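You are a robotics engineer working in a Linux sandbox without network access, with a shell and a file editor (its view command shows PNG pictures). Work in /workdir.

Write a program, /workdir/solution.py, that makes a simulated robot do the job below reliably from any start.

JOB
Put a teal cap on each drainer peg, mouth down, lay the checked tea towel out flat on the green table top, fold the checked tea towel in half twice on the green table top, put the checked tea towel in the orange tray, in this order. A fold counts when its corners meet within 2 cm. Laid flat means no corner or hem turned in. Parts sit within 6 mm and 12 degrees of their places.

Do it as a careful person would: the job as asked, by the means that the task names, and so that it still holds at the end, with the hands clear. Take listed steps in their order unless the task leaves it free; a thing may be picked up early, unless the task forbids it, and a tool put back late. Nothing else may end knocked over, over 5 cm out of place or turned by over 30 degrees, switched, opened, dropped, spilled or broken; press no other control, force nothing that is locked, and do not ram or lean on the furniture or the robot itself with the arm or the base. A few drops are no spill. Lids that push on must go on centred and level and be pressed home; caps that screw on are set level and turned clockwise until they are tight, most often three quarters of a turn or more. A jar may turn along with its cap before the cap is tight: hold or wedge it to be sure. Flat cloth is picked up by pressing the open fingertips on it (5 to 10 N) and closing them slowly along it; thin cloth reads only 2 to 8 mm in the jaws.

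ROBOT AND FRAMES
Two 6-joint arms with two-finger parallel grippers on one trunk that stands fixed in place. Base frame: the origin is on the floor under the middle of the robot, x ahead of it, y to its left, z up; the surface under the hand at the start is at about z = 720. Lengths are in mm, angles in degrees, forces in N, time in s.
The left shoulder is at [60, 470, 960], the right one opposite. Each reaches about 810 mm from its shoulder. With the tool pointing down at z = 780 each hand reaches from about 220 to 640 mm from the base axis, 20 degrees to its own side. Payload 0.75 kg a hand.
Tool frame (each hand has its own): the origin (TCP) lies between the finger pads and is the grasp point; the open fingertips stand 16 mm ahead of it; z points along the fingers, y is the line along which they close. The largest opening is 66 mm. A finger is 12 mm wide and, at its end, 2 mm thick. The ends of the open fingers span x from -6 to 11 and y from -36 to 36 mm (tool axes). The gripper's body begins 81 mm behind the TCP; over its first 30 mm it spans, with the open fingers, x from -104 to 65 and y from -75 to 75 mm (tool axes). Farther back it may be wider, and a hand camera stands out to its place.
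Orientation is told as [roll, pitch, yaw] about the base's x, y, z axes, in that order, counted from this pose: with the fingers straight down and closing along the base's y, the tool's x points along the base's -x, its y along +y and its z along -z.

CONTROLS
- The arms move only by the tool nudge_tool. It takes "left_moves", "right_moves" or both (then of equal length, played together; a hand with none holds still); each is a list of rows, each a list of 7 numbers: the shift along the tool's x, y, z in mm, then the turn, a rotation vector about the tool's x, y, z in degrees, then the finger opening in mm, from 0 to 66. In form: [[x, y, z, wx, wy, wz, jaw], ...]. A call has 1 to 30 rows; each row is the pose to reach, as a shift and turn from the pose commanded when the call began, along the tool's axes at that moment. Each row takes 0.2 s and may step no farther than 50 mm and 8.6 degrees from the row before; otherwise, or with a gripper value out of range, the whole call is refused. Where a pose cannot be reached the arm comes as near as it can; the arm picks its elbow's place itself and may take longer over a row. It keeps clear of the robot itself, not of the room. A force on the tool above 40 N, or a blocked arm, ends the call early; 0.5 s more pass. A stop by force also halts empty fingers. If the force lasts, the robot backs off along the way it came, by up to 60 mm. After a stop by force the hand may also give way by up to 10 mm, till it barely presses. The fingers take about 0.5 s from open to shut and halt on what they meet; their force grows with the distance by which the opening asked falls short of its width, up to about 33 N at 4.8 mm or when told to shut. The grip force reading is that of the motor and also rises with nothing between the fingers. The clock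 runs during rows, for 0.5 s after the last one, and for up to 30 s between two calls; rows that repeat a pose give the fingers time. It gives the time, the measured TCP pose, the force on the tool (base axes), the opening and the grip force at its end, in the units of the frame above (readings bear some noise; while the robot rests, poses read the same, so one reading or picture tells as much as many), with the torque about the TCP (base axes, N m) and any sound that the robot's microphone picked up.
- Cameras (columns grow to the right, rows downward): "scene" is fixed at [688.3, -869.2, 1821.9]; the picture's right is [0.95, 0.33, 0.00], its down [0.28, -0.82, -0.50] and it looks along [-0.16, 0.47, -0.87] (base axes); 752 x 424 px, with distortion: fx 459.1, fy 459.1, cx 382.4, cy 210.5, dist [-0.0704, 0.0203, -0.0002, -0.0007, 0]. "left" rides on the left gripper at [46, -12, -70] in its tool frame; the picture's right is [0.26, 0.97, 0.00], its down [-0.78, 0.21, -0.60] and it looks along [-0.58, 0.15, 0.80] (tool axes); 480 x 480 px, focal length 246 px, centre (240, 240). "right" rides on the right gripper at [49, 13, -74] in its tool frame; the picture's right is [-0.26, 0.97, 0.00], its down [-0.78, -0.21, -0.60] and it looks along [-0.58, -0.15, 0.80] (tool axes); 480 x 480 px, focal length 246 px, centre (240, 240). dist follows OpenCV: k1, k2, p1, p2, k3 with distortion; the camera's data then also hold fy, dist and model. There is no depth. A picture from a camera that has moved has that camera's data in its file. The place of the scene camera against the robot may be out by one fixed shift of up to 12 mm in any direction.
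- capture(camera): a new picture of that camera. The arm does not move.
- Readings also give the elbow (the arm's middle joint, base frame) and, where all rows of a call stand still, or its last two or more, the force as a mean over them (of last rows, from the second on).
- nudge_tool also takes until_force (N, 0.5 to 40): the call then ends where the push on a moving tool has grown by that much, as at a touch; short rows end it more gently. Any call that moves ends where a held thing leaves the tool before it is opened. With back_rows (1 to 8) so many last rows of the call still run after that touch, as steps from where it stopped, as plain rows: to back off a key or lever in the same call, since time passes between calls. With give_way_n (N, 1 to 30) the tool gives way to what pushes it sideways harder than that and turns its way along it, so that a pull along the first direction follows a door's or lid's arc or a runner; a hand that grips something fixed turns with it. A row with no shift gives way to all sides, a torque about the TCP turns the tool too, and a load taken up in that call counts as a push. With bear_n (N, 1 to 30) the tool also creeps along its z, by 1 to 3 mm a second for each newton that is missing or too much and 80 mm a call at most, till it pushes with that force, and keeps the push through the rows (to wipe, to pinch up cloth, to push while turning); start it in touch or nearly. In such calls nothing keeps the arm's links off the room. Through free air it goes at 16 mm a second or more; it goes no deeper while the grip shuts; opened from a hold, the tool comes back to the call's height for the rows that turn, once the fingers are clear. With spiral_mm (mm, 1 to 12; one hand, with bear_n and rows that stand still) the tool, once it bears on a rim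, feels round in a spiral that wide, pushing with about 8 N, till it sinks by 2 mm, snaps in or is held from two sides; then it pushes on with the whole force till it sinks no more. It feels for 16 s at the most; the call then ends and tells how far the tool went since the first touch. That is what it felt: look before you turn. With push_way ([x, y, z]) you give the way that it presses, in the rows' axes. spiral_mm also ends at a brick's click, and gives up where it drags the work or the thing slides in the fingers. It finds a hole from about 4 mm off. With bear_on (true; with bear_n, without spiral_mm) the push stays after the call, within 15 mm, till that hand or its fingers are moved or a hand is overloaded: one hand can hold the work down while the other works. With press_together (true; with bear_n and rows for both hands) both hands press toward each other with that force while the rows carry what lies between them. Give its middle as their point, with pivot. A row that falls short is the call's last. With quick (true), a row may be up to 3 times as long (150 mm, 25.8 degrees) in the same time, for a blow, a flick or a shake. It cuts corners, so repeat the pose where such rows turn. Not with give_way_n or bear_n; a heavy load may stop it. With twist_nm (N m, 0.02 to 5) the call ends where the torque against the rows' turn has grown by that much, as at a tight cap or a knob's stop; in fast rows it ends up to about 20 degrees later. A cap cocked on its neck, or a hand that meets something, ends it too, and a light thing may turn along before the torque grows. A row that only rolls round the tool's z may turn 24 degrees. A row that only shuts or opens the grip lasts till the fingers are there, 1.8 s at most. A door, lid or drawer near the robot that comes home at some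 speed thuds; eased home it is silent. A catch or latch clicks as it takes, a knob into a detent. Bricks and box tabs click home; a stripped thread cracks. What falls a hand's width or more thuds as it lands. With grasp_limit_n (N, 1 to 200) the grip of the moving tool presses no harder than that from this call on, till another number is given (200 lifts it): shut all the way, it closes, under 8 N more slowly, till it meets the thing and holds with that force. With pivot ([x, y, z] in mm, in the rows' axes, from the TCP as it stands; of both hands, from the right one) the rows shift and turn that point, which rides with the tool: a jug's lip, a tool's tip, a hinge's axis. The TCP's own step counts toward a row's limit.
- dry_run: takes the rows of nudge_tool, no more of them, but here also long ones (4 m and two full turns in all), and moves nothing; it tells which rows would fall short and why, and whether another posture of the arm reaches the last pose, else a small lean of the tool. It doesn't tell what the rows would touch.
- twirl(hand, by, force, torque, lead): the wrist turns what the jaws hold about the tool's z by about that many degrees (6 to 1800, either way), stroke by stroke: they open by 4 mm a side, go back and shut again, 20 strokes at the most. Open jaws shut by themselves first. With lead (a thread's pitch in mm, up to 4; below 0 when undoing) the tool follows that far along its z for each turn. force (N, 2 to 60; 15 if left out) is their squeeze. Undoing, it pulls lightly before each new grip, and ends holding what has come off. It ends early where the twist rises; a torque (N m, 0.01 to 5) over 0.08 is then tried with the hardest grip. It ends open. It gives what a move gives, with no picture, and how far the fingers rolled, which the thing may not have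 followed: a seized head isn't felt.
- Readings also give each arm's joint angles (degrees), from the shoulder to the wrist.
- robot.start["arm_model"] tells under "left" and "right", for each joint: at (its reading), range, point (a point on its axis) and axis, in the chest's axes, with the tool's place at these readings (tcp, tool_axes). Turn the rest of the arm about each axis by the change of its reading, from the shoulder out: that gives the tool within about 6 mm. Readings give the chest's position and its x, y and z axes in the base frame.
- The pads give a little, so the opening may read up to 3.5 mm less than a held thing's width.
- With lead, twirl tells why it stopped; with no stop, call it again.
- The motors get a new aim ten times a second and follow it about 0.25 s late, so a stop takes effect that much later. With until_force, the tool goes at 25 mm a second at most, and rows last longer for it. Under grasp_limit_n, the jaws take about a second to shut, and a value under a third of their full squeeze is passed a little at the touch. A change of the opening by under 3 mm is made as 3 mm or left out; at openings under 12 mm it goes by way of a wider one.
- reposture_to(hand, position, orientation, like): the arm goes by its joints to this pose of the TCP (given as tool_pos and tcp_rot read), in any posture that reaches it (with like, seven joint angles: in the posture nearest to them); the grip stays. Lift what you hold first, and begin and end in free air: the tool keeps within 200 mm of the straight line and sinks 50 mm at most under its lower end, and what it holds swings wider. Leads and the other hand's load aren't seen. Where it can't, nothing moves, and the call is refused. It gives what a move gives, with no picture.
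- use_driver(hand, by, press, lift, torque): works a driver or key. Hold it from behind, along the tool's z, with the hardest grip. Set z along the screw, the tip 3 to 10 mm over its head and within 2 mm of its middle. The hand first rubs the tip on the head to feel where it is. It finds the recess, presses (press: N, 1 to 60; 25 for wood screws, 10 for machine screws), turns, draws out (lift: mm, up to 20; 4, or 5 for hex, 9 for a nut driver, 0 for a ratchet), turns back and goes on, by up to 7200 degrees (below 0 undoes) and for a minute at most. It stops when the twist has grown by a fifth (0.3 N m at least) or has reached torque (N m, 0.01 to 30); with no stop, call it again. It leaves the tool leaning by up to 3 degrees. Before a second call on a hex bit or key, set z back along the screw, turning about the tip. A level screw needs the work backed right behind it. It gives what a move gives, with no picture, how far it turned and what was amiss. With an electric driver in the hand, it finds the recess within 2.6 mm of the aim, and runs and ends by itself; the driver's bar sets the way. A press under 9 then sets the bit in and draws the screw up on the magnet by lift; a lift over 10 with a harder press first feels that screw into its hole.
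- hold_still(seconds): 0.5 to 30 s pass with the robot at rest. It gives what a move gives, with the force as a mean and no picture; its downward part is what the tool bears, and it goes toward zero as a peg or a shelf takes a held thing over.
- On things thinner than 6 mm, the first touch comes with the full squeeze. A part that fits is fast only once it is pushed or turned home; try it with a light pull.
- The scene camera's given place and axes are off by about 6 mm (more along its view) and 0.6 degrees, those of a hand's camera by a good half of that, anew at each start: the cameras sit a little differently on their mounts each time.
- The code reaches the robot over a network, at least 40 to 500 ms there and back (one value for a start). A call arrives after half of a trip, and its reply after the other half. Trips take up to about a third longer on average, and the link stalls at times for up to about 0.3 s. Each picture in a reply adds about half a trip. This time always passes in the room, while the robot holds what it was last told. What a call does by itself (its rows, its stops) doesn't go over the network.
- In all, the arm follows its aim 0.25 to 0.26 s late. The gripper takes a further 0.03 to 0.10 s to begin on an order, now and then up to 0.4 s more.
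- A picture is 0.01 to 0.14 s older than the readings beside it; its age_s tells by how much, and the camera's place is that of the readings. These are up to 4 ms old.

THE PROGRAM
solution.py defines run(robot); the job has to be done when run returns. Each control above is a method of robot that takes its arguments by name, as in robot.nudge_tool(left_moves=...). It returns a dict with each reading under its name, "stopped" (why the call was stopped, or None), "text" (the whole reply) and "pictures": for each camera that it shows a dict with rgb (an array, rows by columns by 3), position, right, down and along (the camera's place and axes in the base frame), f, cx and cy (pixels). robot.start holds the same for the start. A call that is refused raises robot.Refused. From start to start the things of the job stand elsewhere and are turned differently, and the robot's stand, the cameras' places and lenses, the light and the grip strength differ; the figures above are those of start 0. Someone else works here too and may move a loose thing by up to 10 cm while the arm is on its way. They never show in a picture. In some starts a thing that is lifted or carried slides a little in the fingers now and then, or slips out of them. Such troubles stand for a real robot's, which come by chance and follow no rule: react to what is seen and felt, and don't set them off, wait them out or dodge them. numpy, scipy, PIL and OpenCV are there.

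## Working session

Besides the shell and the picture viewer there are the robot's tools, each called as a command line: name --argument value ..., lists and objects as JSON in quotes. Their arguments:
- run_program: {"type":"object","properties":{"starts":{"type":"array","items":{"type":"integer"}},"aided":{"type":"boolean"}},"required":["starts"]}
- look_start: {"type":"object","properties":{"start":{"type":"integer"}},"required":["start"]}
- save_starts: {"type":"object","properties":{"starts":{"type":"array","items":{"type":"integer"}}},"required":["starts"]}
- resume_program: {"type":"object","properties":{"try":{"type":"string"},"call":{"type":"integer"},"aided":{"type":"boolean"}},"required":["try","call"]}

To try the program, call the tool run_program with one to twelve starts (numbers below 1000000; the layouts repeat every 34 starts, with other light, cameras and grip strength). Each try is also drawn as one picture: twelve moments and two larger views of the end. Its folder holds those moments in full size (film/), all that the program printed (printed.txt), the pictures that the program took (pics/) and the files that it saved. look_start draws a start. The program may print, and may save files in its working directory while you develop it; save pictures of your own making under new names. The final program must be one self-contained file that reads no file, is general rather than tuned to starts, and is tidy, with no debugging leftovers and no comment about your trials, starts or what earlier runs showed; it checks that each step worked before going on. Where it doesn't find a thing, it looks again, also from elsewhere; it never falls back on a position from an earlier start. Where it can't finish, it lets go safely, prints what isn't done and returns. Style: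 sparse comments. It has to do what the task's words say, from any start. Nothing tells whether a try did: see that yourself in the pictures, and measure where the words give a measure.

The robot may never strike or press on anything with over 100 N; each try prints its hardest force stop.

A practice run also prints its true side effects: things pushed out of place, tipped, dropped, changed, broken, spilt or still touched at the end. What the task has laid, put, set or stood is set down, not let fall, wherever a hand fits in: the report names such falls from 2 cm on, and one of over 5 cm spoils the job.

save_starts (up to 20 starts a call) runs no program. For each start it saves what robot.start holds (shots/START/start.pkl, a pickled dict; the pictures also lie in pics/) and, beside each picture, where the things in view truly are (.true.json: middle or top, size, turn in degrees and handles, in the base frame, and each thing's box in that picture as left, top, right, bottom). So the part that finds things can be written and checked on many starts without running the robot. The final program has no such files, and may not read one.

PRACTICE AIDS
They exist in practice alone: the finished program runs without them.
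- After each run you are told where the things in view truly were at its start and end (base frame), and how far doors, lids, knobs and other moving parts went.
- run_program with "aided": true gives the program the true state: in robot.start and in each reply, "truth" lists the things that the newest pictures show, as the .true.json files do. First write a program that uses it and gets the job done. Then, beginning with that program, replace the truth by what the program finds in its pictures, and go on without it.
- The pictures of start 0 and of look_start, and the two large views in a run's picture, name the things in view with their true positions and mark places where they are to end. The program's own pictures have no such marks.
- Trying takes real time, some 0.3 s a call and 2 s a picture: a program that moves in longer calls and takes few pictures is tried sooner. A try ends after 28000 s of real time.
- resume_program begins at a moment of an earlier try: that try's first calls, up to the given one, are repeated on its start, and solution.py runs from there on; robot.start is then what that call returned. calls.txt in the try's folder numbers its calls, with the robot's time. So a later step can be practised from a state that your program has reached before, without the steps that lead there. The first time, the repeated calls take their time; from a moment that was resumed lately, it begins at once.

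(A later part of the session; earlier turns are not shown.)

```bash
cd /workdir && cat dev/cloth.py
```

```text
# ---------------------------------------------------------------- towel

TOWEL = np.array([463., 316.])
STRIP = TOWEL * [1, .5]
CLOTH_Z = 722.
NEAREST = 278.


class Cloth:
    """The towel's footprint on the table."""

    def __init__(self, views, rig, z=CLOTH_Z, checked=.03):
        self.plan = plan = Plan(rig.outline(), 10, 1.5)
        verdicts = plan.vote(views, lambda v: np.where(v.pale, 1., -1. * (v.green | v.wood | v.orange)), z)
        checks = plan.vote(views, lambda v: v.blue * 2. - 1, z) > 0
        self.known = (verdicts != 0) & (depth_inside(plan.points, rig.outline()) > 0)
        self.known &= depth_inside(plan.points, rectangle(rig.board, BOARD_SIZE)) < -4
        pale = morph(self.known & (verdicts > 0), cv2.MORPH_OPEN, 1)
        patches = [blob for blob in blobs(pale, 200) if checks[blob].mean() >= checked]
        self.mask = np.zeros_like(pale)
        if patches:
            gaps = distance_transform_edt(~patches[0]) * plan.step
            self.mask = binary_fill_holes(np.any([blob for blob in patches if gaps[blob].min() < 90], 0))
        self.bare = self.known & (verdicts < 0) & ~self.mask
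        self.points = plan.points[self.mask]
        self.area = len(self.points) * plan.step ** 2

    def fit(self, size):
        return self.plan.fit(self.mask * 1. - self.bare, size)

    def change(self, earlier):
        lost = self.bare & morph(earlier.mask, cv2.MORPH_ERODE, 5)
        return lost.sum() * self.plan.step ** 2

    def corners(self, angle):
        """The outermost points along the diagonals, in the order of rectangle(); NaN where one is not in plain view."""
        found = []
        for diagonal in rectangle(np.array([0, 0, angle]), (2, 2)):
            reach = self.points @ unit(diagonal)
            corner = self.points[reach > reach.max() - 1.5].mean(0)
            around = norm(self.plan.points - corner) < 9
            found.append(corner if self.known[around].mean() > .85 else [np.nan] * 2)
        return np.array(found)


class Towel:
    def __init__(self, hands, rig):
        self.hands, self.rig = hands, rig
        self.near = rig.outline()[:, 0].min()
        self.beside = rectangle(rig.board, BOARD_SIZE)[:, 1].max()
        self.middle = None

    def glance(self, z=CLOTH_Z):
        return Cloth([self.rig.look(name) for name in ('scene', *SIDES)], self.rig, z)

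    def inspect(self, enough=lambda cloth: True):
        """Looks at the towel with both hands, from more places until the footprint is good enough."""
        views = []
        if self.middle is None:
            cloth = Cloth([self.rig.look('scene')], self.rig)
            self.middle = cloth.points.mean(0) if cloth.area else self.rig.table[:2] + [-100, 350]
        for back, apart, z, yaw in ((60, 140, 900, 0), (0, 210, 930, 40), (110, 170, 1000, -30)):
            x, y = np.clip(self.middle[0] - back, 320, 480), np.clip(self.middle[1], -40, 400)
            spots = {'left': [x, y + apart, z], 'right': [x, min(y - apart, -60), z]}
            self.hands.follow({s: [self.hands[s].eased(pose(spots[s], yaw * k, -10))] for s, k in zip(SIDES, (-1, 1))},
                              40, {s: 66 for s in SIDES})
            views += [self.rig.look(name) for name in ('scene', *SIDES)]
            cloth = Cloth(views, self.rig)
            if cloth.area > 5000:
                self.middle = cloth.points.mean(0)
                if enough(cloth):
                    return cloth
        if cloth.area < 5000:
            raise Trouble('the towel is not in sight')
        return cloth

    def approach(self, cloth, goals, opening):
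        """Brings the hands just over their goals; backs off if the towel no longer lies as it did."""
        self.hands.follow({s: [shifted(T, 80 * UP), shifted(T, 28 * UP)] for s, T in goals.items()},
                          jaws={s: opening for s in goals})
        if self.glance().change(cloth) < 1200:
            self.hands.follow({s: [shifted(T, 10 * UP)] for s, T in goals.items()}, 8, settle=1.5 if opening else 4)
            return True
        self.hands.rise(goals, 70)
        return False

    def glide(self, cloth, paths):
        """Slides the towel under the closed fingertips."""
        starts = {s: path[0] for s, path in paths.items()}
        if self.approach(cloth, starts, 0):
            self.hands.press(starts, 4)
            self.hands.drag(paths, dict.fromkeys(paths, 4))
            self.hands.rise(paths, 70)

    def swivel(self, cloth, place, goal, spot, early=0.):
        """Turns and shifts the towel to the goal with two fingertips that draw it taut between them."""
        t = np.linspace(0, 1, 30)[:, None]
        angles = place[2] + t[:, 0] * (goal[2] - place[2])
        u, centres = heading(angles).T, place[:2] + t * (1 + early * (1 - t)) * (goal[:2] - place[:2])
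        paths = {}
        for side, k in zip(SIDES, (1, -1)):
            spots = itertools.product(np.arange(spot[0], 20, -5), spot[1] * np.array([1, 1.12, 1.25, .8]))
            tracks = [centres + k * (1 + .02 * t) * (a * u + b * across(u))
                      for a, b in sorted(spots, key=lambda other: norm(np.subtract(other, spot)))]
            tracks = [p for p in tracks if p[:, 0].min() > NEAREST and norm(p - self.hands[side].shoulder[:2]).max() < 692]
            if not tracks:
                raise Trouble('the towel is out of reach')
            paths[side] = [self.hands[side].eased(pose(at_height(p, CLOTH_Z), angle - angles.mean()))
                           for p, angle in zip(tracks[0], angles)]
        self.glide(cloth, paths)
        self.middle = goal[:2]

    def smooth(self, cloth, corners, i, slack):
        """Draws the side from corner i to the next one out to its length."""
        way = unit(corners[(i + 1) % 4] - corners[i])
        ends = [(corners[i], -way), (corners[(i + 1) % 4], way)]
        if i % 2:
            jobs = dict(zip(SIDES, sorted(ends, key=lambda end: -end[0][1])))
        else:
            jobs = {'left' if i else 'right': max(ends, key=lambda end: end[0][0])}
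        paths = {}
        for side, (corner, outward) in jobs.items():
            spots = corner + 25 * across(way) + np.linspace(-30, slack / len(jobs) - 24, 8)[:, None] * outward
            paths[side] = [self.hands[side].eased(pose(at_height(p, CLOTH_Z))) for p in spots]
        self.glide(cloth, paths)

    def lay_flat(self):
        goal = np.array([450., self.beside + 325, 90])
        for _ in range(8):
            cloth = self.inspect()
            place = cloth.fit(TOWEL)
            place[2] = wrap(place[2] - 50, 180) + 50
            if place[2] < 15 and (place[:2] - 135 * heading(place[2]) - 100 * heading(place[2] + 90))[0] < NEAREST:
                self.swivel(cloth, place, goal + [15, 25, place[2] - 50], (170, 115), .5)
                continue
            if abs(place[2] - 90) > 15 or norm(place[:2] - goal[:2]) > 40 or rectangle(place, TOWEL)[2, 0] < NEAREST:
                self.swivel(cloth, place, goal, (170, 100 if place[2] < 90 else -100), .8)
                continue
            cloth, corners = self.outline(TOWEL, cloth)
            slack = np.tile(TOWEL[::-1], 2) - norm(np.roll(corners, -1, 0) - corners)
            if slack.max() < 20:
                return
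            self.smooth(cloth, corners, slack.argmax(), slack.max())
        raise Trouble('the towel does not come to lie flat')

    def grip(self, side, spot, yaw, lean=0., z=CLOTH_Z):
        T = pose(at_height(spot, z), yaw, lean)
        return self.hands[side].eased(T, T[:3, 1])

    def pinch(self, grips, force):
        for _ in range(3):
            self.hands.press(grips, force)
            rows = int(max(self.hands[s].width for s in grips) / 5) + 1
            if not self.hands.set_jaws({s: 0 for s in grips}, rows, free=False, grasp_limit_n=200)['stopped']:
                break
            for side in grips:
                self.hands[side].jaw = min(self.hands[side].width, 66)
        for side in grips:
            self.hands[side].jaw = 0
        return self.holding(grips)

    def holding(self, sides):
        return all(self.hands[s].width > 1 for s in sides)

    def unpinch(self, grips, opening):
        """Spreads the gathered cloth again and lifts the hands off it."""
        self.hands.press(grips, 4)
        self.hands.set_jaws({s: opening for s in grips}, 8, free=False)
        self.hands.rise(grips, 70)

    def lift(self, grips, height):
        self.hands.follow({s: [self.hands[s].eased(shifted(T, h * UP)) for h in np.linspace(40, height, 4)]
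                           for s, T in grips.items()}, 15)

    def drape(self, holds, end, way, slope, opening, floor=TABLE_Z):
        """Lowers the hanging cloth while moving along the way, so that it trails and lies down with its fold at the end."""
        def at(side, back, height, tilt):
            offset, yaw, lean = holds[side]
            R = turn(at_height(across(way), 0) * tilt) @ pose([0, 0, 0], yaw, lean)[:3, :3]
            return self.hands[side].eased(frame(at_height(end + offset - back * way, floor + height), R))

        tilt = slope[-1][2]
        self.hands.follow({s: [at(s, *slope[0])] for s in holds}, 20)
        self.hands.follow({s: [at(s, *spot) for spot in slope[1:]] for s in holds}, 15)
        jaws = [*np.linspace(0, opening, 9)[1:], opening]
        paths = {s: [at(s, -w / 2, 14 + w / 2 * np.sin(np.radians(tilt)), tilt) for w in jaws] for s in holds}
        self.hands.send({s: self.hands[s].aims(self.hands[s].joint_path(p)) for s, p in paths.items()},
                        {s: jaws for s in holds})
        self.hands.follow({s: [at(s, -opening / 2 - 10, 80, tilt / 2)] for s in holds}, 15)
        self.middle = end - way * slope[0][0] * .4

    def outline(self, size, cloth=None):
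        """The footprint and its corners: near right, far right, far left, near left."""
        def plain(cloth):
            return np.isfinite(cloth.corners(wrap(cloth.fit(size)[2], 90))).all()

        if cloth is None or not plain(cloth):
            cloth = self.inspect(plain)
        place = cloth.fit(size)
        angle = wrap(place[2], 90)
        fitted = rectangle([*place[:2], angle], size if abs(place[2]) < 45 else size[::-1])
        corners = cloth.corners(angle)
        return cloth, np.where(np.isfinite(corners), corners, fitted)

    def fold_lengthwise(self):
        """Pinches both ends of the long middle line, lifts, and lays the two hanging halves down together."""
        for _ in range(4):
            cloth, corners = self.outline(TOWEL)
            v = unit((corners[2:] - corners[:2]).mean(0))
            centre = corners.mean(0)
            half = (corners[2:] - corners[:2]).mean(0) @ v / 2 - 22
            grips = {s: self.grip(s, centre + k * half * v, bearing(v) - 90 - 90 * k) for s, k in zip(SIDES, (1, -1))}
            if not self.approach(cloth, grips, 44):
                continue
            if not self.pinch(grips, 7):
                self.unpinch(grips, 44)
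                continue
            self.lift(grips, 190)
            holds = {s: (np.array([0, k * (half + 3)]), -90 * k, 0) for s, k in zip(SIDES, (1, -1))}
            self.drape(holds, np.array([328., self.beside + 325]), heading(180),
                       [(275, 185, 0), (260, 162, 0), (150, 115, 5), (85, 80, 15), (20, 35, 25), (0, 14, 25)], 44)
            return
        raise Trouble('the towel cannot be pinched')
```

```bash
cd /workdir && cat dev/x9.py; cat dev/variants.txt; cat dev/traces.py; cat dev/main.py; cat b.sh build.sh show.sh
```

```text
VARIANTS = eval(open('/workdir/dev/variants.txt').read())
V = dict(a=28, w0=48, force=7, g=30, gc=32, depth=14, low=2, slope=43, scoop=13, w=44, top=285, next=[dict(low=0, slope=36), dict(g=45)], rim=110, flip=178, land=10, back=5, twice=0); V.update(VARIANTS.get(START, {}))
SHOTS = []
def shot(rig, cam, at=None, r=80, say=None):
    v = rig.look(cam); im = v.rgb
    if at is not None:
        u, w = np.clip(v.project(np.array(at, float)).astype(int), 0, im.shape[1::-1]); im = cv2.copyMakeBorder(im, 200, 200, 200, 200, 0)[w + 200 - r:w + 200 + r, u + 200 - r:u + 200 + r]
    SHOTS.append(cv2.resize(np.clip(im * (85 / v.felt_bright), 0, 255).astype(np.uint8), (240, 240), interpolation=cv2.INTER_CUBIC if at is not None else cv2.INTER_AREA))
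    save('strip', np.hstack(SHOTS))
    if say: log('   ', say, truth_line('towel'))
    return v
def top_shot(cloth, c):
    SHOTS.append(ortho(cloth.views, c - 160, c + 159.9, 320 / 240)[:240, :240]); save('strip', np.hstack(SHOTS))
def true_corners():
    return np.array(SPY[0].towel()['own_corners'])[:, :2]
def miss(H, *sides):
    return [ri(H[s].tip()[:3, 3] - H[s].goal[:3, 3]) + [round(H[s].force[2]), H[s].width] for s in sides]

SLOPE = 43.
BODY = np.array(list(itertools.product((-104, 65), (-75, 75), (-81, -111))))
def aslant(self, p, inward, slope=SLOPE, flip=0.):
    """Fingers one above the other, pointing inward and down; flip rolls the camera over the top from the near side."""
    k = np.sign(inward[1])
    for slope in np.arange(slope, 90):
        T = pose(p, bearing(inward) - k * 90, 0, k * (90 - slope)) @ nudged([0, 0, 0, 0, 0, k * flip])
        if apply(T, BODY - TIP)[:, 2].min() > TABLE_Z + 9:
            return self.hands['right' if k > 0 else 'left'].eased(T, UP)
def ramp(self, spot, height, inward, opening, flip=0., slope=SLOPE):
    """The pose that puts the lower fingertip at that height over the spot."""
    normal = at_height(inward * np.sin(np.radians(slope)), np.cos(np.radians(slope)))
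    return self.aslant(at_height(spot, TABLE_Z + height) + (opening / 2 + 2.5) * normal, inward, slope, flip)
def hover(self, side, inward, opening, stops, slope=SLOPE):
    """Leads the lower fingertip through (spot, height) stops, correcting the sag as it goes."""
    H = self.hands; arm = H[side]; off = np.zeros(3); L = []
    for (a, low), (b, high) in zip(stops, stops[1:]):
        way = [self.ramp(a + t * (b - a), low + t * (high - low), inward, opening, 0, slope) for t in (1 / 3, 2 / 3, 1)]
        H.drag({side: [shifted(T, -off) for T in way]}, {side: 0})
        arm.goal = way[-1]
        e = arm.tip()[:3, 3] - arm.goal[:3, 3]; L += miss(H, side)
        off += .7 * (e - (e[:2] @ inward) * at_height(inward, 0))
    log('    hover', side, [l[:4] for l in L])
def feel_table(self, side, spot, inward, opening, slope=SLOPE):
    H = self.hands; arm = H[side]
    H.follow({side: [self.ramp(spot - 22 * inward, 60, inward, opening), self.ramp(spot, 9, inward, opening, 0, slope)]}, jaws={side: opening}, settle=2)
    H.press({side: self.ramp(spot, 0, inward, opening, 0, slope)}, 2)
    floor = arm.tip()[2, 3] - arm.goal[2, 3]; log('    floor', side, miss(H, side))
    H.move(side, self.ramp(spot, floor + 9, inward, opening, 0, slope), 4)
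    return floor
def clamp(self, side, spot, height, inward, slope=SLOPE):
    """Shuts the jaws while the lower finger rises a little over its spot."""
    H = self.hands; arm = H[side]; t = np.linspace(0, 1, 7)[1:]; w = arm.jaw
    path = [self.ramp(spot, height + 6 * s, inward, w * (1 - s), 0, slope + s * (SLOPE - slope)) for s in t]
    H.drag({side: path}, {side: 0}, {side: list(w * (1 - t))})
    arm.goal = path[-1]
    H.set_jaws({side: 0}, 1, free=False, grasp_limit_n=200); arm.jaw = 0
    log('    clamp', side, miss(H, side))
def scoop(self, side, spot, inward, depth, opening, low=1, slope=SLOPE):
    floor = self.feel_table(side, spot - 28 * inward, inward, opening, slope)
    if side == 'left': shot(self.rig, side, [*spot, 725], 90)
    self.hover(side, inward, opening, [(spot + d * inward, floor + h) for d, h in ((-28, 9), (-14, low + 3), (-4, low + 1), (depth / 2, low), (depth, low))], slope)
    shot(self.rig, side, [*spot, 725], 90)
    self.clamp(side, spot + depth * inward, floor + low, inward, slope)
    return floor
def edge(self, cloth, start, way):
    line = start + np.arange(0, 80, .5)[:, None] * way
    return line[np.argmax(cloth.plan.at(cloth.mask * 1., line) < .5)]
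def corner_near(cloth, guess, diagonal):
    points = cloth.points[norm(cloth.points - guess) < 70]
    if not len(points): return np.full(2, np.nan)
    reach = points @ unit(diagonal)
    corner = points[reach > reach.max() - 1.5].mean(0)
    return corner if cloth.known[norm(cloth.plan.points - corner) < 5].mean() > .9 else np.full(2, np.nan)
def rel(C, u, n, o=0): return ri((np.array(C)[..., :2] - o) @ np.array([u, n]).T)
def stack():
    C = np.array(SPY[0].towel()['own_corners']); return ri(C - [*C[:, :2].mean(0), 720])
def gather(self, side, start, way, force):
    """Shuts the pressed jaws so that the finger ahead along the way stays where it is."""
    H = self.hands; arm = H[side]; w = arm.jaw
    for _ in range(3):
        H.press({side: shifted(start, (w - arm.jaw) / 2 * way)}, force)
        jaws = np.linspace(arm.jaw, 0, int(arm.jaw / 5) + 2)[1:]
        H.drag({side: [shifted(start, (w - j) / 2 * way) for j in jaws]}, {side: force}, {side: list(jaws)})
        if arm.width < 8: break
        arm.jaw = min(arm.width, 66)
    H.set_jaws({side: 0}, 1, free=False, grasp_limit_n=200); arm.jaw = 0
def zs(): return [round(c[2] - 720) for c in SPY[0].towel()['own_corners']]
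def curl(self):
    H = self.hands; log('VARIANT', VARIANTS.get(START))
    for a in np.atleast_1d(V['a']):
        cloth, corners = self.outline(TOWEL); w0 = V['w0']
        along, inward = unit(corners[0] - corners[3]), unit(corners[2] - corners[3]); inward = across(along); W = at_height(inward, 0)
        hem = self.edge(cloth, corners[3] + a * along + 40 * inward, -inward)
        start = self.grip('left', hem + (w0 / 2 - 8) * inward, bearing(along))
        self.approach(cloth, {'left': start}, w0)
        self.gather('left', start, W, V['force']); m = miss(H, 'left')
        shot(self.rig, 'left', [*hem + (w0 - 8) * inward, 725], 110)
        jaws = np.linspace(0, w0, 9)[1:]
        H.drag({'left': [shifted(start, (w0 - j) / 2 * W) for j in jaws]}, {'left': 2}, {'left': list(jaws)})
        H.rise(['left'], 45); shot(self.rig, 'left', [*hem, 725], 100)
        C = np.array(SPY[0].towel()['own_corners']); k = norm(C[:, :2] - corners[3]).argmin()
        log('  curl', m, 'hem x', ri(hem), 'corner moved', rel(C[k] , along, inward, corners[3] - self.rig.board[:2] + SPY[0].board), 'z', ri(C[k, 2] - 720))
old_fold = Towel.fold_lengthwise
def fold_lengthwise(self):
    self.curl(); old_fold(self)
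def close_up(self, side, z=CLOTH_Z): return Cloth([self.rig.look(side)], self.rig, z, 0)
def fold_across(self):
    H = self.hands; aslant = self.aslant
    hand, other = SIDES
    goal = np.array([508, self.beside + 252, 0])
    for attempt in range(5):
        cloth = self.inspect(); place = cloth.fit(STRIP); place[2] = wrap(place[2] + 45, 180) - 45
        if abs(place[2] - goal[2]) < 8 and abs(place[0] - goal[0] - 10) < 18 and abs(place[1] - goal[1]) < 25: break
        if place[2] < -45:
            self.swivel(cloth, place + [0, 0, 180], goal + [-45, 0, 180], (130, -40), .3)
        else:
            self.swivel(cloth, place, goal + [10, 0, 0], (130, 40))
    floor = {}
    for attempt in range(3):
        if attempt: V.update(V['next'][attempt - 1]); cloth = None
        cloth, corners = self.outline(STRIP, cloth); C0 = true_corners(); g = V['g']
        u = unit(corners[1] - corners[0] + corners[2] - corners[3]); v = n = across(u)
        i = np.argsort(C0 @ u); off = self.rig.board[:2] - SPY[0].board
        rough = dict(zip(SIDES, corners[[3, 0]]))
        H.follow({s: [aslant(at_height(rough[s] + 55 * u + j * 55 * v, 850), -j * v, 60)] for s, j in zip(SIDES, (1, -1))}, jaws={'left': 66, 'right': 66})
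        hems, tube = self.close_up(hand, 725), self.close_up(other, 727)
        corner, bend = corner_near(hems, rough[hand], n - u), corner_near(tube, rough[other], -n - u)
        log('  TRY', attempt, 'near', rel(corner, u, n, C0[i[0]] + off), 'bend', rel(bend, u, n, corner), rel(C0[i[1]] - C0[i[0]], u, n), 'z', np.array(zs())[i[:2]])
        if not np.isfinite(corner).all(): corner = C0[i[0]] + off
        if not np.isfinite(bend).all(): bend = corner + 10 * u - 157 * n
        hem = self.edge(hems, corner + g * u - 40 * n, n)
        floor[hand] = f = self.scoop(hand, hem, -n, V['depth'], V['w'], V['low'], V['slope']); spot = hem - V['depth'] * n
        held = H[hand].tip(); shot(self.rig, hand, held[:3, 3], 120); C = true_corners(); Z = np.array(zs())[i[:2]]
        log('    one', rel(C[i[:2]], u, n, corner - off), 'tip', rel(H[hand].tip()[:2, 3], u, n, corner), 'hem', rel(hem, u, n, corner), 'z', Z, H[hand].width)
        H.move(hand, shifted(held, 25 * UP), 10); shot(self.rig, hand)
        Z = np.array(zs())[i[:2]]; log('    lifted', Z)
        if Z.min() > 20: break
        H.move(hand, held, 10)
        H.drag({hand: [self.ramp(spot, f + 5, -n, w) for w in (5, 10, 15)]}, {hand: 0}, {hand: [5, 10, 15]})
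        H.follow({hand: [self.ramp(spot + 30 * n, f + 8, -n, 15), self.ramp(spot + 60 * n, 90, -n, 15)]}, 12)
    else:
        raise Trouble('no scoop')
    H.move(hand, held, 10)
    for deeper in (0, 5, 8):
        crease = self.edge(self.close_up(other, 727), bend + V['gc'] * u + 40 * n, -n)
        floor[other] = self.scoop(other, crease, n, V['scoop'] + deeper, 44)
        log('    crease', rel(crease, u, n, bend), H[other].width)
        if H[other].width > 1: break
        H.move(other, aslant(at_height(bend + 45 * u - 45 * n, 850), n, 60), 20, 44)
    tips = {s: H[s].tip()[:2, 3] for s in SIDES}; log('    span', ri(norm(tips[hand] - tips[other])))
    tips[hand] = held[:2, 3]; tips[other] = tips[other] + 8 * n
    def both(way, u=u):
        return {s: [aslant(at_height(tips[s] + a * u, TABLE_Z + h), -j * across(u), slope, min(flip, 170 + 8 * (j > 0))) for a, h, flip, slope in way] for s, j in zip(SIDES, (1, -1))}
    H.follow(both([(0, 50, 0, 38)]), 12)
    log('    up', [H[s].width for s in SIDES])
    pull = 292 - min(p[0] for p in tips.values())
    H.follow(both([(max(pull, 0) + 8, 130, 45, 22), (pull, V['top'], 85, 15)]), 20)
    s = pull + 463 - g - V['top'] + 80; c = s - 231; r = 231 - g - 7
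    H.follow(both([(c + 10, r + 6, 100, 15), (c + r * .5, r * .87, 125, 25), (c + r * .75, r * .62, 155, 30)]), 20)
    views = [shot(self.rig, j) for j in SIDES]; C = true_corners()
    guess = corner + (g + s) * u
    far = corner_near(Cloth(views, self.rig, 723, 0), guess, u + n); end = corner_near(Cloth(views, self.rig, 727, 0), guess - 157 * n, u - n)
    true = C[i[3]] + off
    log('    far', ri(far), 'err', rel(far, u, n, true), 'guess err', rel(guess, u, n, true), 'end', rel(end, u, n, far))
    if not norm(far - true) < 15: far = true
    if not norm(end - far + 152 * n + 8 * u) < 25: end = far - 152 * n - 8 * u
    a, b = unit(bend - corner), unit(end - far)
    M = np.outer(b, a) - np.outer(across(b), across(a))
    tips = {s: far + M @ (p - corner) for s, p in tips.items()}; u = -M @ u; v = across(u); tips = {s: p - V['back'] * u for s, p in tips.items()}
    H.follow(both([(-12, 70, V['flip'], 35), (0, 32, V['flip'], 40)], u), 12)
    view = shot(self.rig, hand); fine = corner_near(Cloth([view], self.rig, 722.5, 0), far, u + v); true = true_corners()[i[3]] + off
    log('    pre', rel(true_corners()[i], u, v, true - off), np.array(zs())[i], 'turn', round(bearing(u) - bearing(n) + 90), 'fine', rel(fine, u, v, true), 'was', rel(far, u, v, true))
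    if norm(fine - far) < 15: tips = {s: p + fine - far for s, p in tips.items()}
    tips[other] = tips[other] - 3 * v
    def down(s, j, w=0, out=0, up=0): return self.ramp(tips[s] + j * out * v, floor[s] + V['land'] + up + (10 if s == other else 0), -j * v, w, 170 + 8 * (j > 0), 38 if s == other else 42)
    H.follow({s: [down(s, j)] for s, j in zip(SIDES, (1, -1))}, 8); H.settle([hand], 1.2)
    shot(self.rig, hand); log('    down', rel(true_corners()[i], u, v, true - off), np.array(zs())[i], miss(H, *SIDES))
    jaws = [5, 10, 15]
    H.drag({s: [down(s, j, w) for w in jaws] for s, j in zip(SIDES, (1, -1))}, dict.fromkeys(SIDES, 0), {s: jaws for s in SIDES})
    for s, j in zip(SIDES, (1, -1)): H[s].goal = down(s, j, 15)
    m = miss(H, *SIDES)
    H.follow({s: [down(s, j, 15, 25, 4), down(s, j, 15, 50, 60)] for s, j in zip(SIDES, (1, -1))}, 10)
    shot(self.rig, hand); log('    LAID', rel(true_corners()[i], u, v, true - off), np.array(zs())[i], m)
    centre = (tips['left'] + tips['right']) / 2
    H.follow({s: [aslant(at_height(centre + j * 150 * v, 900), -j * v, slope, f) for f, slope in ((150, 40), (100, 60), (50, 70), (0, 70))] for s, j in zip(SIDES, (1, -1))})
    self.middle = centre - 60 * u
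def put_in_tray(self):
    H = self.hands; tray = self.rig.tray; aslant = self.aslant
    cloth = self.inspect(); top_shot(cloth, cloth.points.mean(0))
    goal = np.array([tray[0] - 45, tray[1] + 150 + 265, 85])
    for _ in range(3):
        place = cloth.fit(TOWEL / 2); place[2] = wrap(place[2] - 45, 180) + 45
        if abs(place[2] - goal[2]) < 15 and norm(place[:2] - goal[:2]) < 35: break
        self.swivel(cloth, place, goal, (75, 40))
        cloth = self.inspect()
    cloth, corners = self.outline(TOWEL / 2, cloth)
    v = unit(corners[3] - corners[0] + corners[2] - corners[1]); spot = corners[:2].mean(0)
    H.park('left')
    H.move('right', aslant(at_height(spot - 60 * v, 860), v, 60), jaw=50)
    self.scoop('right', spot, v, 16, 50); tip = H['right'].tip()[:3, 3]
    y = heading(90); o = tray[:2]; h = TABLE_Z + V['rim']
    H.follow({'right': [aslant(at_height(tip[:2] - 10 * v, 765), v, 45), aslant(at_height(o + 170 * y, h), y, 50), aslant(at_height(o + 60 * y, h), y, 52)]}, 15)
    H.follow({'right': [aslant(at_height(o - 30 * y, min(h, 800)), y, 52), aslant(at_height(o - 80 * y, 760), y, 55), aslant(at_height(o - 112 * y, 746), y, 58)]}, 12)
    H.set_jaws({'right': 14}, 2)
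    H.follow({'right': [aslant(at_height(o - 135 * y, 775), y, 58), aslant(at_height(o - 150 * y, 850), y, 70)]}, 12)
    H.move('right', pose([*o - [120, 0], 930], 0, -5), 40, 66)
    shot(self.rig, 'right')
for f in (curl, close_up, fold_lengthwise, gather, edge, aslant, ramp, hover, feel_table, clamp, scoop, fold_across, put_in_tray): setattr(Towel, f.__name__, f)
{1:dict(), 2:dict(a=15), 3:dict(a=40, g=36), 4:dict(w0=40), 5:dict(w0=58), 6:dict(slope=36, next=[dict(low=0), dict(g=45)]), 7:dict(a=(45, 18)), 8:dict(a=20, w0=40, slope=36, next=[dict(low=0), dict(g=45)]),
 9:dict(a=55, g=40, next=[dict(g=55), dict(low=0, slope=36)]), 10:dict(low=1, depth=17), 11:dict(a=33, w0=54, slope=36, next=[dict(low=0), dict(g=45)]), 15:dict(a=22, force=10, w0=44)}
trace(Rig, 'locate_tray', lambda s, a, r: fmt(s.tray - s.table))
trace(Caps, 'take_stock', lambda s, a, r: (r[0], len(r[1]), truth_line('caps')) if len(r[0]) in (0, ) or len(r[0]) != len(r[1]) else None)
trace(Caps, 'pick', lambda s, a, r: None if r else (r, s.arm.width, truth_line('caps')))
def show_held(s, a, r):
    c = min((t for t in SPY[0].truth or [] if 'bottle' in t['name']), key=lambda t: norm(t['centre'] - s.arm.tip()[:3, 3]), default=None)
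    s.heldlog = getattr(s, 'heldlog', []) + [(round(r[0, 3], 1), c and c['tilt'])]
    return None
trace(Caps, 'held', show_held)
def show_put(s, a, r):
    h, s.heldlog = getattr(s, 'heldlog', []), []
    return None if len(h) == 1 and abs(h[0][0]) < 3 and (h[0][1] or 0) < 3 and s.arm.width > 40 else str(h).replace('np.float64', '')
trace(Caps, 'put', show_put)
trace(Towel, 'inspect', snap_cloth)
trace(Cloth, 'change', lambda s, a, r: r if r > 100 else None)
trace(Towel, 'pinch', lambda s, a, r: [(s.hands[k].width, s.hands.pressed[k]) for k, T in a[0].items()])
old_follow = Hands.follow
def new_follow(self, paths, step=30., jaws=None, settle=0.):
    n0 = SPY[0].n; old_follow(self, paths, step, jaws, settle)
    if step <= 8 and list(paths) == ['right'] and norm(self['right'].tip()[:2, 3] - self['right'].goal[:2, 3]) > 3:
        a = self['right']; log('      f', SPY[0].n, 'calls', SPY[0].n - n0, 'z', ri(a.goal[2, 3]), 'miss', fmt(a.tip()[:3, 3] - a.goal[:3, 3]), 'Fz', a.force[2])
Hands.follow = new_follow

FIRST = 1
trace(Towel, 'smooth', lambda s, a, r: (int(a[2]), ri(a[3])))
old_press = Hands.press
def new_press(self, goals, force):
    r = old_press(self, goals, force); self.pressed = {s: ri(self[s].tip()[:3, 3] - T[:3, 3]) + [round(self[s].force[2])] for s, T in goals.items()}; return r
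Hands.press = new_press
LAST = 9


# ---------------------------------------------------------------- the job

def steps(hands, rig):
    towel = Towel(hands, rig)
    return [('put the caps on the pegs', Caps(hands, rig).run),
            ('lay the towel flat', towel.lay_flat),
            ('fold the towel once', towel.fold_lengthwise),
            ('fold the towel again', towel.fold_across),
            ('put the towel in the tray', towel.put_in_tray)]


def run(robot):
    hands = Hands(robot)
    rig = Rig(robot, hands)
    rig.survey()
    for name, step in steps(hands, rig):
        step()
    hands.park(*SIDES)
#!/bin/bash
cd /workdir; ./build.sh core.py caps.py cloth.py main.py dbg.py dbg2.py "$@" && python3 -c "
import ast;ast.parse(open('/workdir/solution.py').read())" && python3 -m pyflakes solution.py 2>/dev/null | grep -v "redefinition\|imported but" | head
#!/bin/bash
cd /workdir/dev; cat "$@" > ../solution.py; python3 -m py_compile ../solution.py; date
#!/bin/bash
# show.sh RUN [grep -v pattern] : logs
cd /workdir; date; for d in runs/$1_start*; do echo == $d; sed 's/\.0\b//g; s/, /,/g; s/File "solution.py",//g; s/ the commanded pose.*//; s/the readings are from.*//' $d/log.txt | grep -v "locate_tray\|take_stock (\[\],0" | grep -v "${2:-zzzz}" | awk '!(/inspect/ && prev==$0) {print} {prev=$0}' | sed 's/.*Trouble: /TROUBLE /; s/nudge_tool ..stopped in //' | awk '{k=$0; sub(/^[0-9]+ /,"",k)} k!=p {print} {p=k}' | cut -c1-200; done
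```

```bash
cd /workdir && sed -n 362,430p dev/core.py; cat dev/caps.py
```

```text
    edges = [([8.3, 3, 16], [17.1, 19, -25], np.linspace(.08, .6, 12)),
             ([-1, 0, 16], [8.3, 0, 16], np.linspace(.2, .8, 6)),
             ([-20.5, 5, -40], [-1, 0, 16], np.linspace(.1, .95, 16))]
    points, ways = [], []
    for sign, (a, b, shares) in itertools.product((-1, 1), edges):
        a, b = finger_points([a, b], sign, width)
        points += [a + t * (b - a) for t in shares]
        ways += [-sign * unit(b - a)] * len(shares)
    return np.array(points), np.array(ways)


FINGER_HULL = [[-2, -1, 17], [9.3, -1, 17], [9.3, 4, 17], [19, 20, -25], [24, 32, -48], [22, 45, -52],
               [-29, 5, -60], [-29, 50, -60], [-25, 0, -75]]


class View:
    """One picture, with its camera's pose and its colours sorted."""

    def __init__(self, name, picture, arm=None):
        self.name, self.arm = name, arm
        self.rgb = picture['rgb']
        axes = np.c_[picture['right'], picture['down'], picture['along']]
        self.given = frame(picture['position'], Rotation.from_matrix(axes).as_matrix())
        self.T = self.given
        self.given_f = self.f = np.array([picture['f'], picture.get('fy', picture['f'])], float)
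        self.centre = np.array([picture['cx'], picture['cy']]) - .5
        self.dist = np.array(picture.get('dist', np.zeros(5)), float)
        self.hidden = np.zeros(self.rgb.shape[:2], bool)
        if arm:
            self.q, self.width = arm.q.copy(), arm.width
        self.smooth = cv2.GaussianBlur(self.rgb.astype(np.float32), (0, 0), 1.)
        self.sort_colours()

    def sort_colours(self):
        r, g, b = np.moveaxis(np.log(self.smooth + 4), -1, 0)
        self.verdant, self.cool = 2 * g - r - b, b - r
        self.bright = self.smooth.max(2)
        felt = (self.verdant > .5) & (np.abs(self.cool - .15) < .4) & (self.bright > 30)
        self.felt_bright = 80.
        if felt.sum() > 4000:
            self.cool = self.cool - np.median(self.cool[felt]) + .17
            self.felt_bright = np.median(self.bright[felt])
        self.green = (self.verdant > .4) & (np.abs(self.cool - .13) < .33) & (self.bright > 15)
        self.teal = (self.verdant > .55) & (self.cool > .5) & (self.bright > 25)
        self.orange = (self.cool < -1.) & (self.verdant < .5) & (self.bright > 40)
        self.wood = (self.cool < -.3) & (self.cool > -1.05) & (np.abs(self.verdant - .2) < .25) & (self.bright > 40)
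        self.pale = (self.cool > -.45) & (np.abs(self.verdant) < .27) & (self.bright > .5 * self.felt_bright)
        self.blue = (self.cool > .22) & (self.verdant < .25) & (self.bright > .6 * self.felt_bright)

    def project(self, points, T=None, f=None):
        T = self.T if T is None else T
        local = (np.asarray(points, float) - T[:3, 3]) @ T[:3, :3]
        flat = local[..., :2] / np.maximum(local[..., 2:], 1.)
        if self.dist.any():
            k1, k2, p1, p2, k3 = self.dist
            x, y = flat[..., 0], flat[..., 1]
            r2 = np.minimum(x * x + y * y, 2.)
            tangential = np.stack([2 * p1 * x * y + p2 * (r2 + 2 * x * x), p1 * (r2 + 2 * y * y) + 2 * p2 * x * y], -1)
            flat = flat * (1 + r2 * (k1 + r2 * (k2 + r2 * k3)))[..., None] + tangential
        return flat * (self.f if f is None else f) + self.centre

    def rays(self, uv):
        flat = (np.asarray(uv, float) - self.centre) / self.f
        if self.dist.any():
            flat = cv2.undistortPoints(flat.reshape(-1, 1, 2), np.eye(3), self.dist).reshape(flat.shape)
        return at_height(flat, 1.) @ self.T[:3, :3].T

    def ground(self, uv, z=TABLE_Z):
        rays = self.rays(uv)


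# ---------------------------------------------------------------- caps

CAP_RADIUS, CAP_HEIGHT = 14., 13.
PEG_TOP, PEG_RADIUS, PEG_PITCH = 764., 9., 49.5
SEAT_Z = PEG_TOP + 1.2 - CAP_HEIGHT / 2
DRAINER_SIZE, DRAINER_Z = (260., 60.), 740.
RIMS = np.array([[*13.5 * heading(a), z] for a in range(0, 360, 10) for z in (-6., 6.2)])
LEVEL, IN_HAND, ANYHOW = [20, 20, .01, .01, .01], [5, 1, .7, .01, .01], [20, 20, 20, 60, 60]


def cap_edges(view, T, reach):
    """Points on the outline of a cap at T that the view can see, and the teal edges near them."""
    ends = RIMS[cv2.convexHull(view.project(apply(T, RIMS)).astype(np.float32), returnPoints=False)[:, 0]]
    sides = np.roll(ends, -1, 0) - ends
    counts = np.maximum(norm(sides) // 2.3, 1).astype(int)
    points = np.concatenate([a + np.outer(np.arange(.5, n) / n, side) for a, side, n in zip(ends, sides, counts)])
    uv, inward = view.normals(apply(T, points), unit(np.repeat(sides, counts, 0)) @ T[:3, :3].T)
    scale = view.f[0] / norm(T[:3, 3] - view.T[:3, 3])
    found, rise = steepest(view.cool, uv, inward, np.ceil(reach * scale))
    seen = view.sees(apply(T, points))
    return points[seen], found[seen], inward[seen] / scale, rise[seen] > .15


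def fit_cap(views, T, spread):
    """The pose near T that fits a cap's outline in the views, and the share of the outline that they confirm."""
    guess, x = T, np.zeros(5)

    def posed(x):
        return guess @ nudged([*x * spread, 0])

    def misses(x):
        return np.concatenate([((view.project(apply(posed(x), points)) - found) * inward).sum(1)
                               for view, (points, found, inward, _) in zip(views, edges)])

    for reach in (6, 4, 2.5, 2):
        edges = [cap_edges(view, posed(x), reach) for view in views]
        clear = np.concatenate([e[3] for e in edges])
        if clear.sum() < 10:
            return guess, 0.
        for _ in range(3):
            r = misses(x)
            J = np.transpose([(misses(x + 1e-3 * d) - r) / 1e-3 for d in np.eye(5)])
            w = clear / (1 + (3 * r / reach) ** 2)
            x = x - np.linalg.solve(J.T @ (w[:, None] * J) + np.eye(5), J.T @ (w * r) + x)
    return posed(x), np.mean(clear / (1 + misses(x) ** 4))


def hollowness(view, T):
    """How much darker than its border the middle of the cap's upper face looks."""
    def shade(radius):
        ring = apply(T, at_height(radius * heading(np.arange(0, 360, 15)).T, CAP_HEIGHT / 2))
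        return sample(view.smooth[..., 1], view.project(ring))
    return 1 - np.percentile(shade(6), 30) / max(np.percentile(shade(12.5), 60), 1)


def teal_spots(view):
    return [pixels(blob).mean(0) for blob in blobs(morph(morph(view.teal, cv2.MORPH_CLOSE, 3), cv2.MORPH_OPEN, 1), 25)]


def peg_likeness(views, plan):
    """High where the views agree on a light disc, or a cap, at the height of the pegs' tops."""
    offsets = np.stack(np.meshgrid(*[np.arange(-12, 12.1, plan.step)] * 2), -1)
    ring = np.exp(-(norm(offsets) - PEG_RADIUS) ** 2 / 1.5)
    ring /= ring.sum()
    total, weight = 0., .3
    for view in views:
        shade, seen = plan.of(view, np.log(view.smooth.sum(2) + 10), PEG_TOP)
        slope = np.stack(np.gradient(shade, plan.step)[::-1], -1) / .03
        slope *= (seen / np.maximum(norm(slope), 1))[..., None]
        total = total - sum(cv2.filter2D(slope[..., k], -1, ring * unit(offsets)[..., k]) for k in (0, 1))
        weight = weight + cv2.filter2D(seen.astype(np.float32), -1, ring)
    return total / weight


def peg_row(place):
    return place[..., None, :2] + PEG_PITCH * np.arange(-2, 3)[:, None] * heading(place[..., 2]).T[..., None, :]


def find_pegs(views, area):
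    plan = Plan(area, 30, 1.)
    likeness = peg_likeness(views, plan)
    peaks = (likeness == cv2.dilate(likeness, disc(6))) & (likeness > .2)
    places = np.array([[*p, a] for p in plan.points[peaks] for a in np.arange(0, 180, .5)]).reshape(-1, 3)
    if not len(places):
        return None, 0.
    best = places[plan.at(likeness, peg_row(places)).sum(1).argmax()]
    best = minimize(lambda x: -plan.at(likeness, peg_row(best + x)).sum(), np.zeros(3), method='Powell').x + best
    return peg_row(best), plan.at(likeness, peg_row(best))


class Caps:
    LOOKOUTS = [([40, 40, 185], 15, -15), ([110, 0, 150], 15, -15), ([-30, 0, 170], 15, -15), ([40, -130, 190], 15, -10),
                ([30, 200, 220], 15, -15), ([220, 0, 230], 15, -5)]

    def __init__(self, hands, rig):
        self.hands, self.rig, self.arm = hands, rig, hands['right']
        self.pegs = None

    def locate_pegs(self):
        views = [v for v in self.rig.views if v.name == 'right']
        for offset, yaw, lean in self.LOOKOUTS:
            self.pegs, likeness = find_pegs(views, rectangle(self.rig.board, BOARD_SIZE))
            if np.min(likeness) > .25:
                return
            views.append(self.look_from(offset, yaw, lean))
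        raise Trouble('the pegs are not in sight')

    def follow_pegs(self, view, free):
        """Shifts the row to where this view shows its free pegs; False if it does not show them."""
        plan = Plan(self.pegs, 25, .5)
        likeness = peg_likeness([view], plan)
        pegs = self.pegs[free]
        pegs = pegs[view.sees(at_height(pegs, PEG_TOP))]
        shifts = np.array(list(itertools.product(np.arange(-4, 4.1, .25), repeat=2)))
        score = plan.at(likeness, pegs + shifts[:, None]).sum(1) / max(len(pegs), 1)
        if score.max() > .2:
            self.pegs = self.pegs + .7 * shifts[score.argmax()]
        return score.max() > .2

    def look_from(self, offset, yaw, lean):
        self.hands.move('right', pose(at_height(self.rig.board, TABLE_Z) + offset, yaw, lean), 40, 66)
        return self.rig.look('right')

    def floor(self, xy):
        drainer = np.r_[self.pegs[2], bearing(self.pegs[4] - self.pegs[0])]
        for place, size, z in ((drainer, DRAINER_SIZE, DRAINER_Z), (self.rig.board, BOARD_SIZE, BOARD_Z),
                               (self.rig.tray, TRAY_SIZE, TRAY_Z)):
            if depth_inside(xy, rectangle(place, size)) > 0:
                return z
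        return TABLE_Z

    def covered(self, view):
        """The pegs whose tops are teal in this view."""
        tops = at_height(self.pegs[:, None] + 5 * heading(np.arange(0, 360, 30)).T, PEG_TOP + 1)
        teal = sample(view.teal.astype(np.float32), view.project(tops)) * view.sees(tops)
        return set(np.flatnonzero(teal.mean(1) > .6).tolist())

    def loose_in(self, view):
        """The middles of the caps that lie mouth down off the pegs."""
        loose = []
        for spot in teal_spots(view):
            if norm(self.pegs - view.ground(spot, PEG_TOP)).min() > CAP_RADIUS:
                z = self.floor(view.ground(spot, BOARD_Z + CAP_HEIGHT)) + CAP_HEIGHT / 2
                T, share = fit_cap([view], frame(at_height(view.ground(spot, z + 5), z)), LEVEL)
                if share > .55 and hollowness(view, T) < .2:
                    loose.append(T[:3, 3])
        return loose

    def take_stock(self):
        capped, loose = set(), []
        for lookout in self.LOOKOUTS:
            view = self.look_from(*lookout)
            capped |= self.covered(view)
            loose += [c for c in self.loose_in(view) if all(norm(c - known) > 15 for known in loose)]
            if len(capped) + len(loose) >= len(self.pegs):
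                break
        return [i for i in range(len(self.pegs)) if i not in capped], loose

    def roomy_yaw(self, cap, others):
        """The way to close on a cap that keeps the open fingers farthest from everything else."""
        def room(yaw):
            fingers = cap[:2] + np.outer([-24, 24], heading(yaw + 90))
            clear = [norm(fingers - p[:2]).min() - CAP_RADIUS for p in [*others, *self.pegs] if norm(p[:2] - cap[:2]) > 15]
            step = max(self.floor(p + d) for p in fingers for d in rectangle(np.zeros(3), (12, 12))) > cap[2] - 5.5
            return min(*clear, 15) - 20 * step - abs(yaw) / 30
        return max(range(-90, 91, 10), key=room)

    def pick(self, cap, others):
        for _ in range(3):
            yaw = self.roomy_yaw(cap, others)
            self.hands.move('right', pose(cap + 52 * UP, yaw), 30, 46)
            others = self.loose_in(self.rig.look('right'))
            if not others:
                return False
            before, cap = cap, min(others, key=lambda c: norm(c - cap))
            if norm(cap - before) < 8:
                break
        else:
            return False
        self.hands.move('right', pose(cap + 13 * UP, yaw), 15, settle=1.2)
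        seen = self.loose_in(self.rig.look('right'))
        if any(norm(c - cap) < 4 for c in seen):
            self.hands.move('right', pose(cap - 3 * UP, yaw), 8, settle=1.2)
            self.hands.set_jaws({'right': 0}, grasp_limit_n=15)
            if self.holding():
                return True
        self.let_go()
        return False

    def holding(self):
        return 21 < self.arm.width < 31

    def let_go(self):
        self.hands.set_jaws({'right': 42}, 3)
        self.hands.rise(['right'], 45)

    def held(self, view):
        """The pose of the cap in the hand, in the fingertips' frame."""
        usual = frame([0, 0, -3], np.diag([-1., 1., -1.]))
        T, share = fit_cap([view], self.arm.tip() @ usual, IN_HAND)
        return np.linalg.inv(self.arm.tip()) @ T if share > .45 else usual

    def put(self, peg, free):
        lifted = self.arm.tip()
        lifted[2, 3] = PEG_TOP + 14
        self.hands.follow({'right': [lifted, pose([*self.pegs[peg] + [18, 0], PEG_TOP + 16])]}, 20)
        for _ in range(4):
            view = self.rig.look('right')
            if not self.holding():
                break
            self.follow_pegs(view, free)
            seat = frame([*self.pegs[peg], SEAT_Z]) @ np.linalg.inv(self.held(view))
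            self.hands.move('right', shifted(seat, 16 * UP), 8, settle=1.2)
            self.hands.move('right', shifted(seat, 5 * UP), 3)
            if self.arm.tip()[2, 3] < seat[2, 3] + 8:
                self.hands.move('right', shifted(self.arm.tip(), (seat[2, 3] - self.arm.tip()[2, 3]) * UP), 4)
                break
            self.hands.rise(['right'], 10)
        self.let_go()

    def run(self):
        self.hands.park('left')
        self.locate_pegs()
        for _ in range(12):
            free, loose = self.take_stock()
            if not free:
                return
            if not loose:
                raise Trouble('no loose cap is in sight')
            cap = min(loose, key=lambda c: norm(c[:2] - self.pegs[free[0]]))
            if self.pick(cap, loose):
                self.put(free[0], free)
        raise Trouble('the caps do not stay on the pegs')
```

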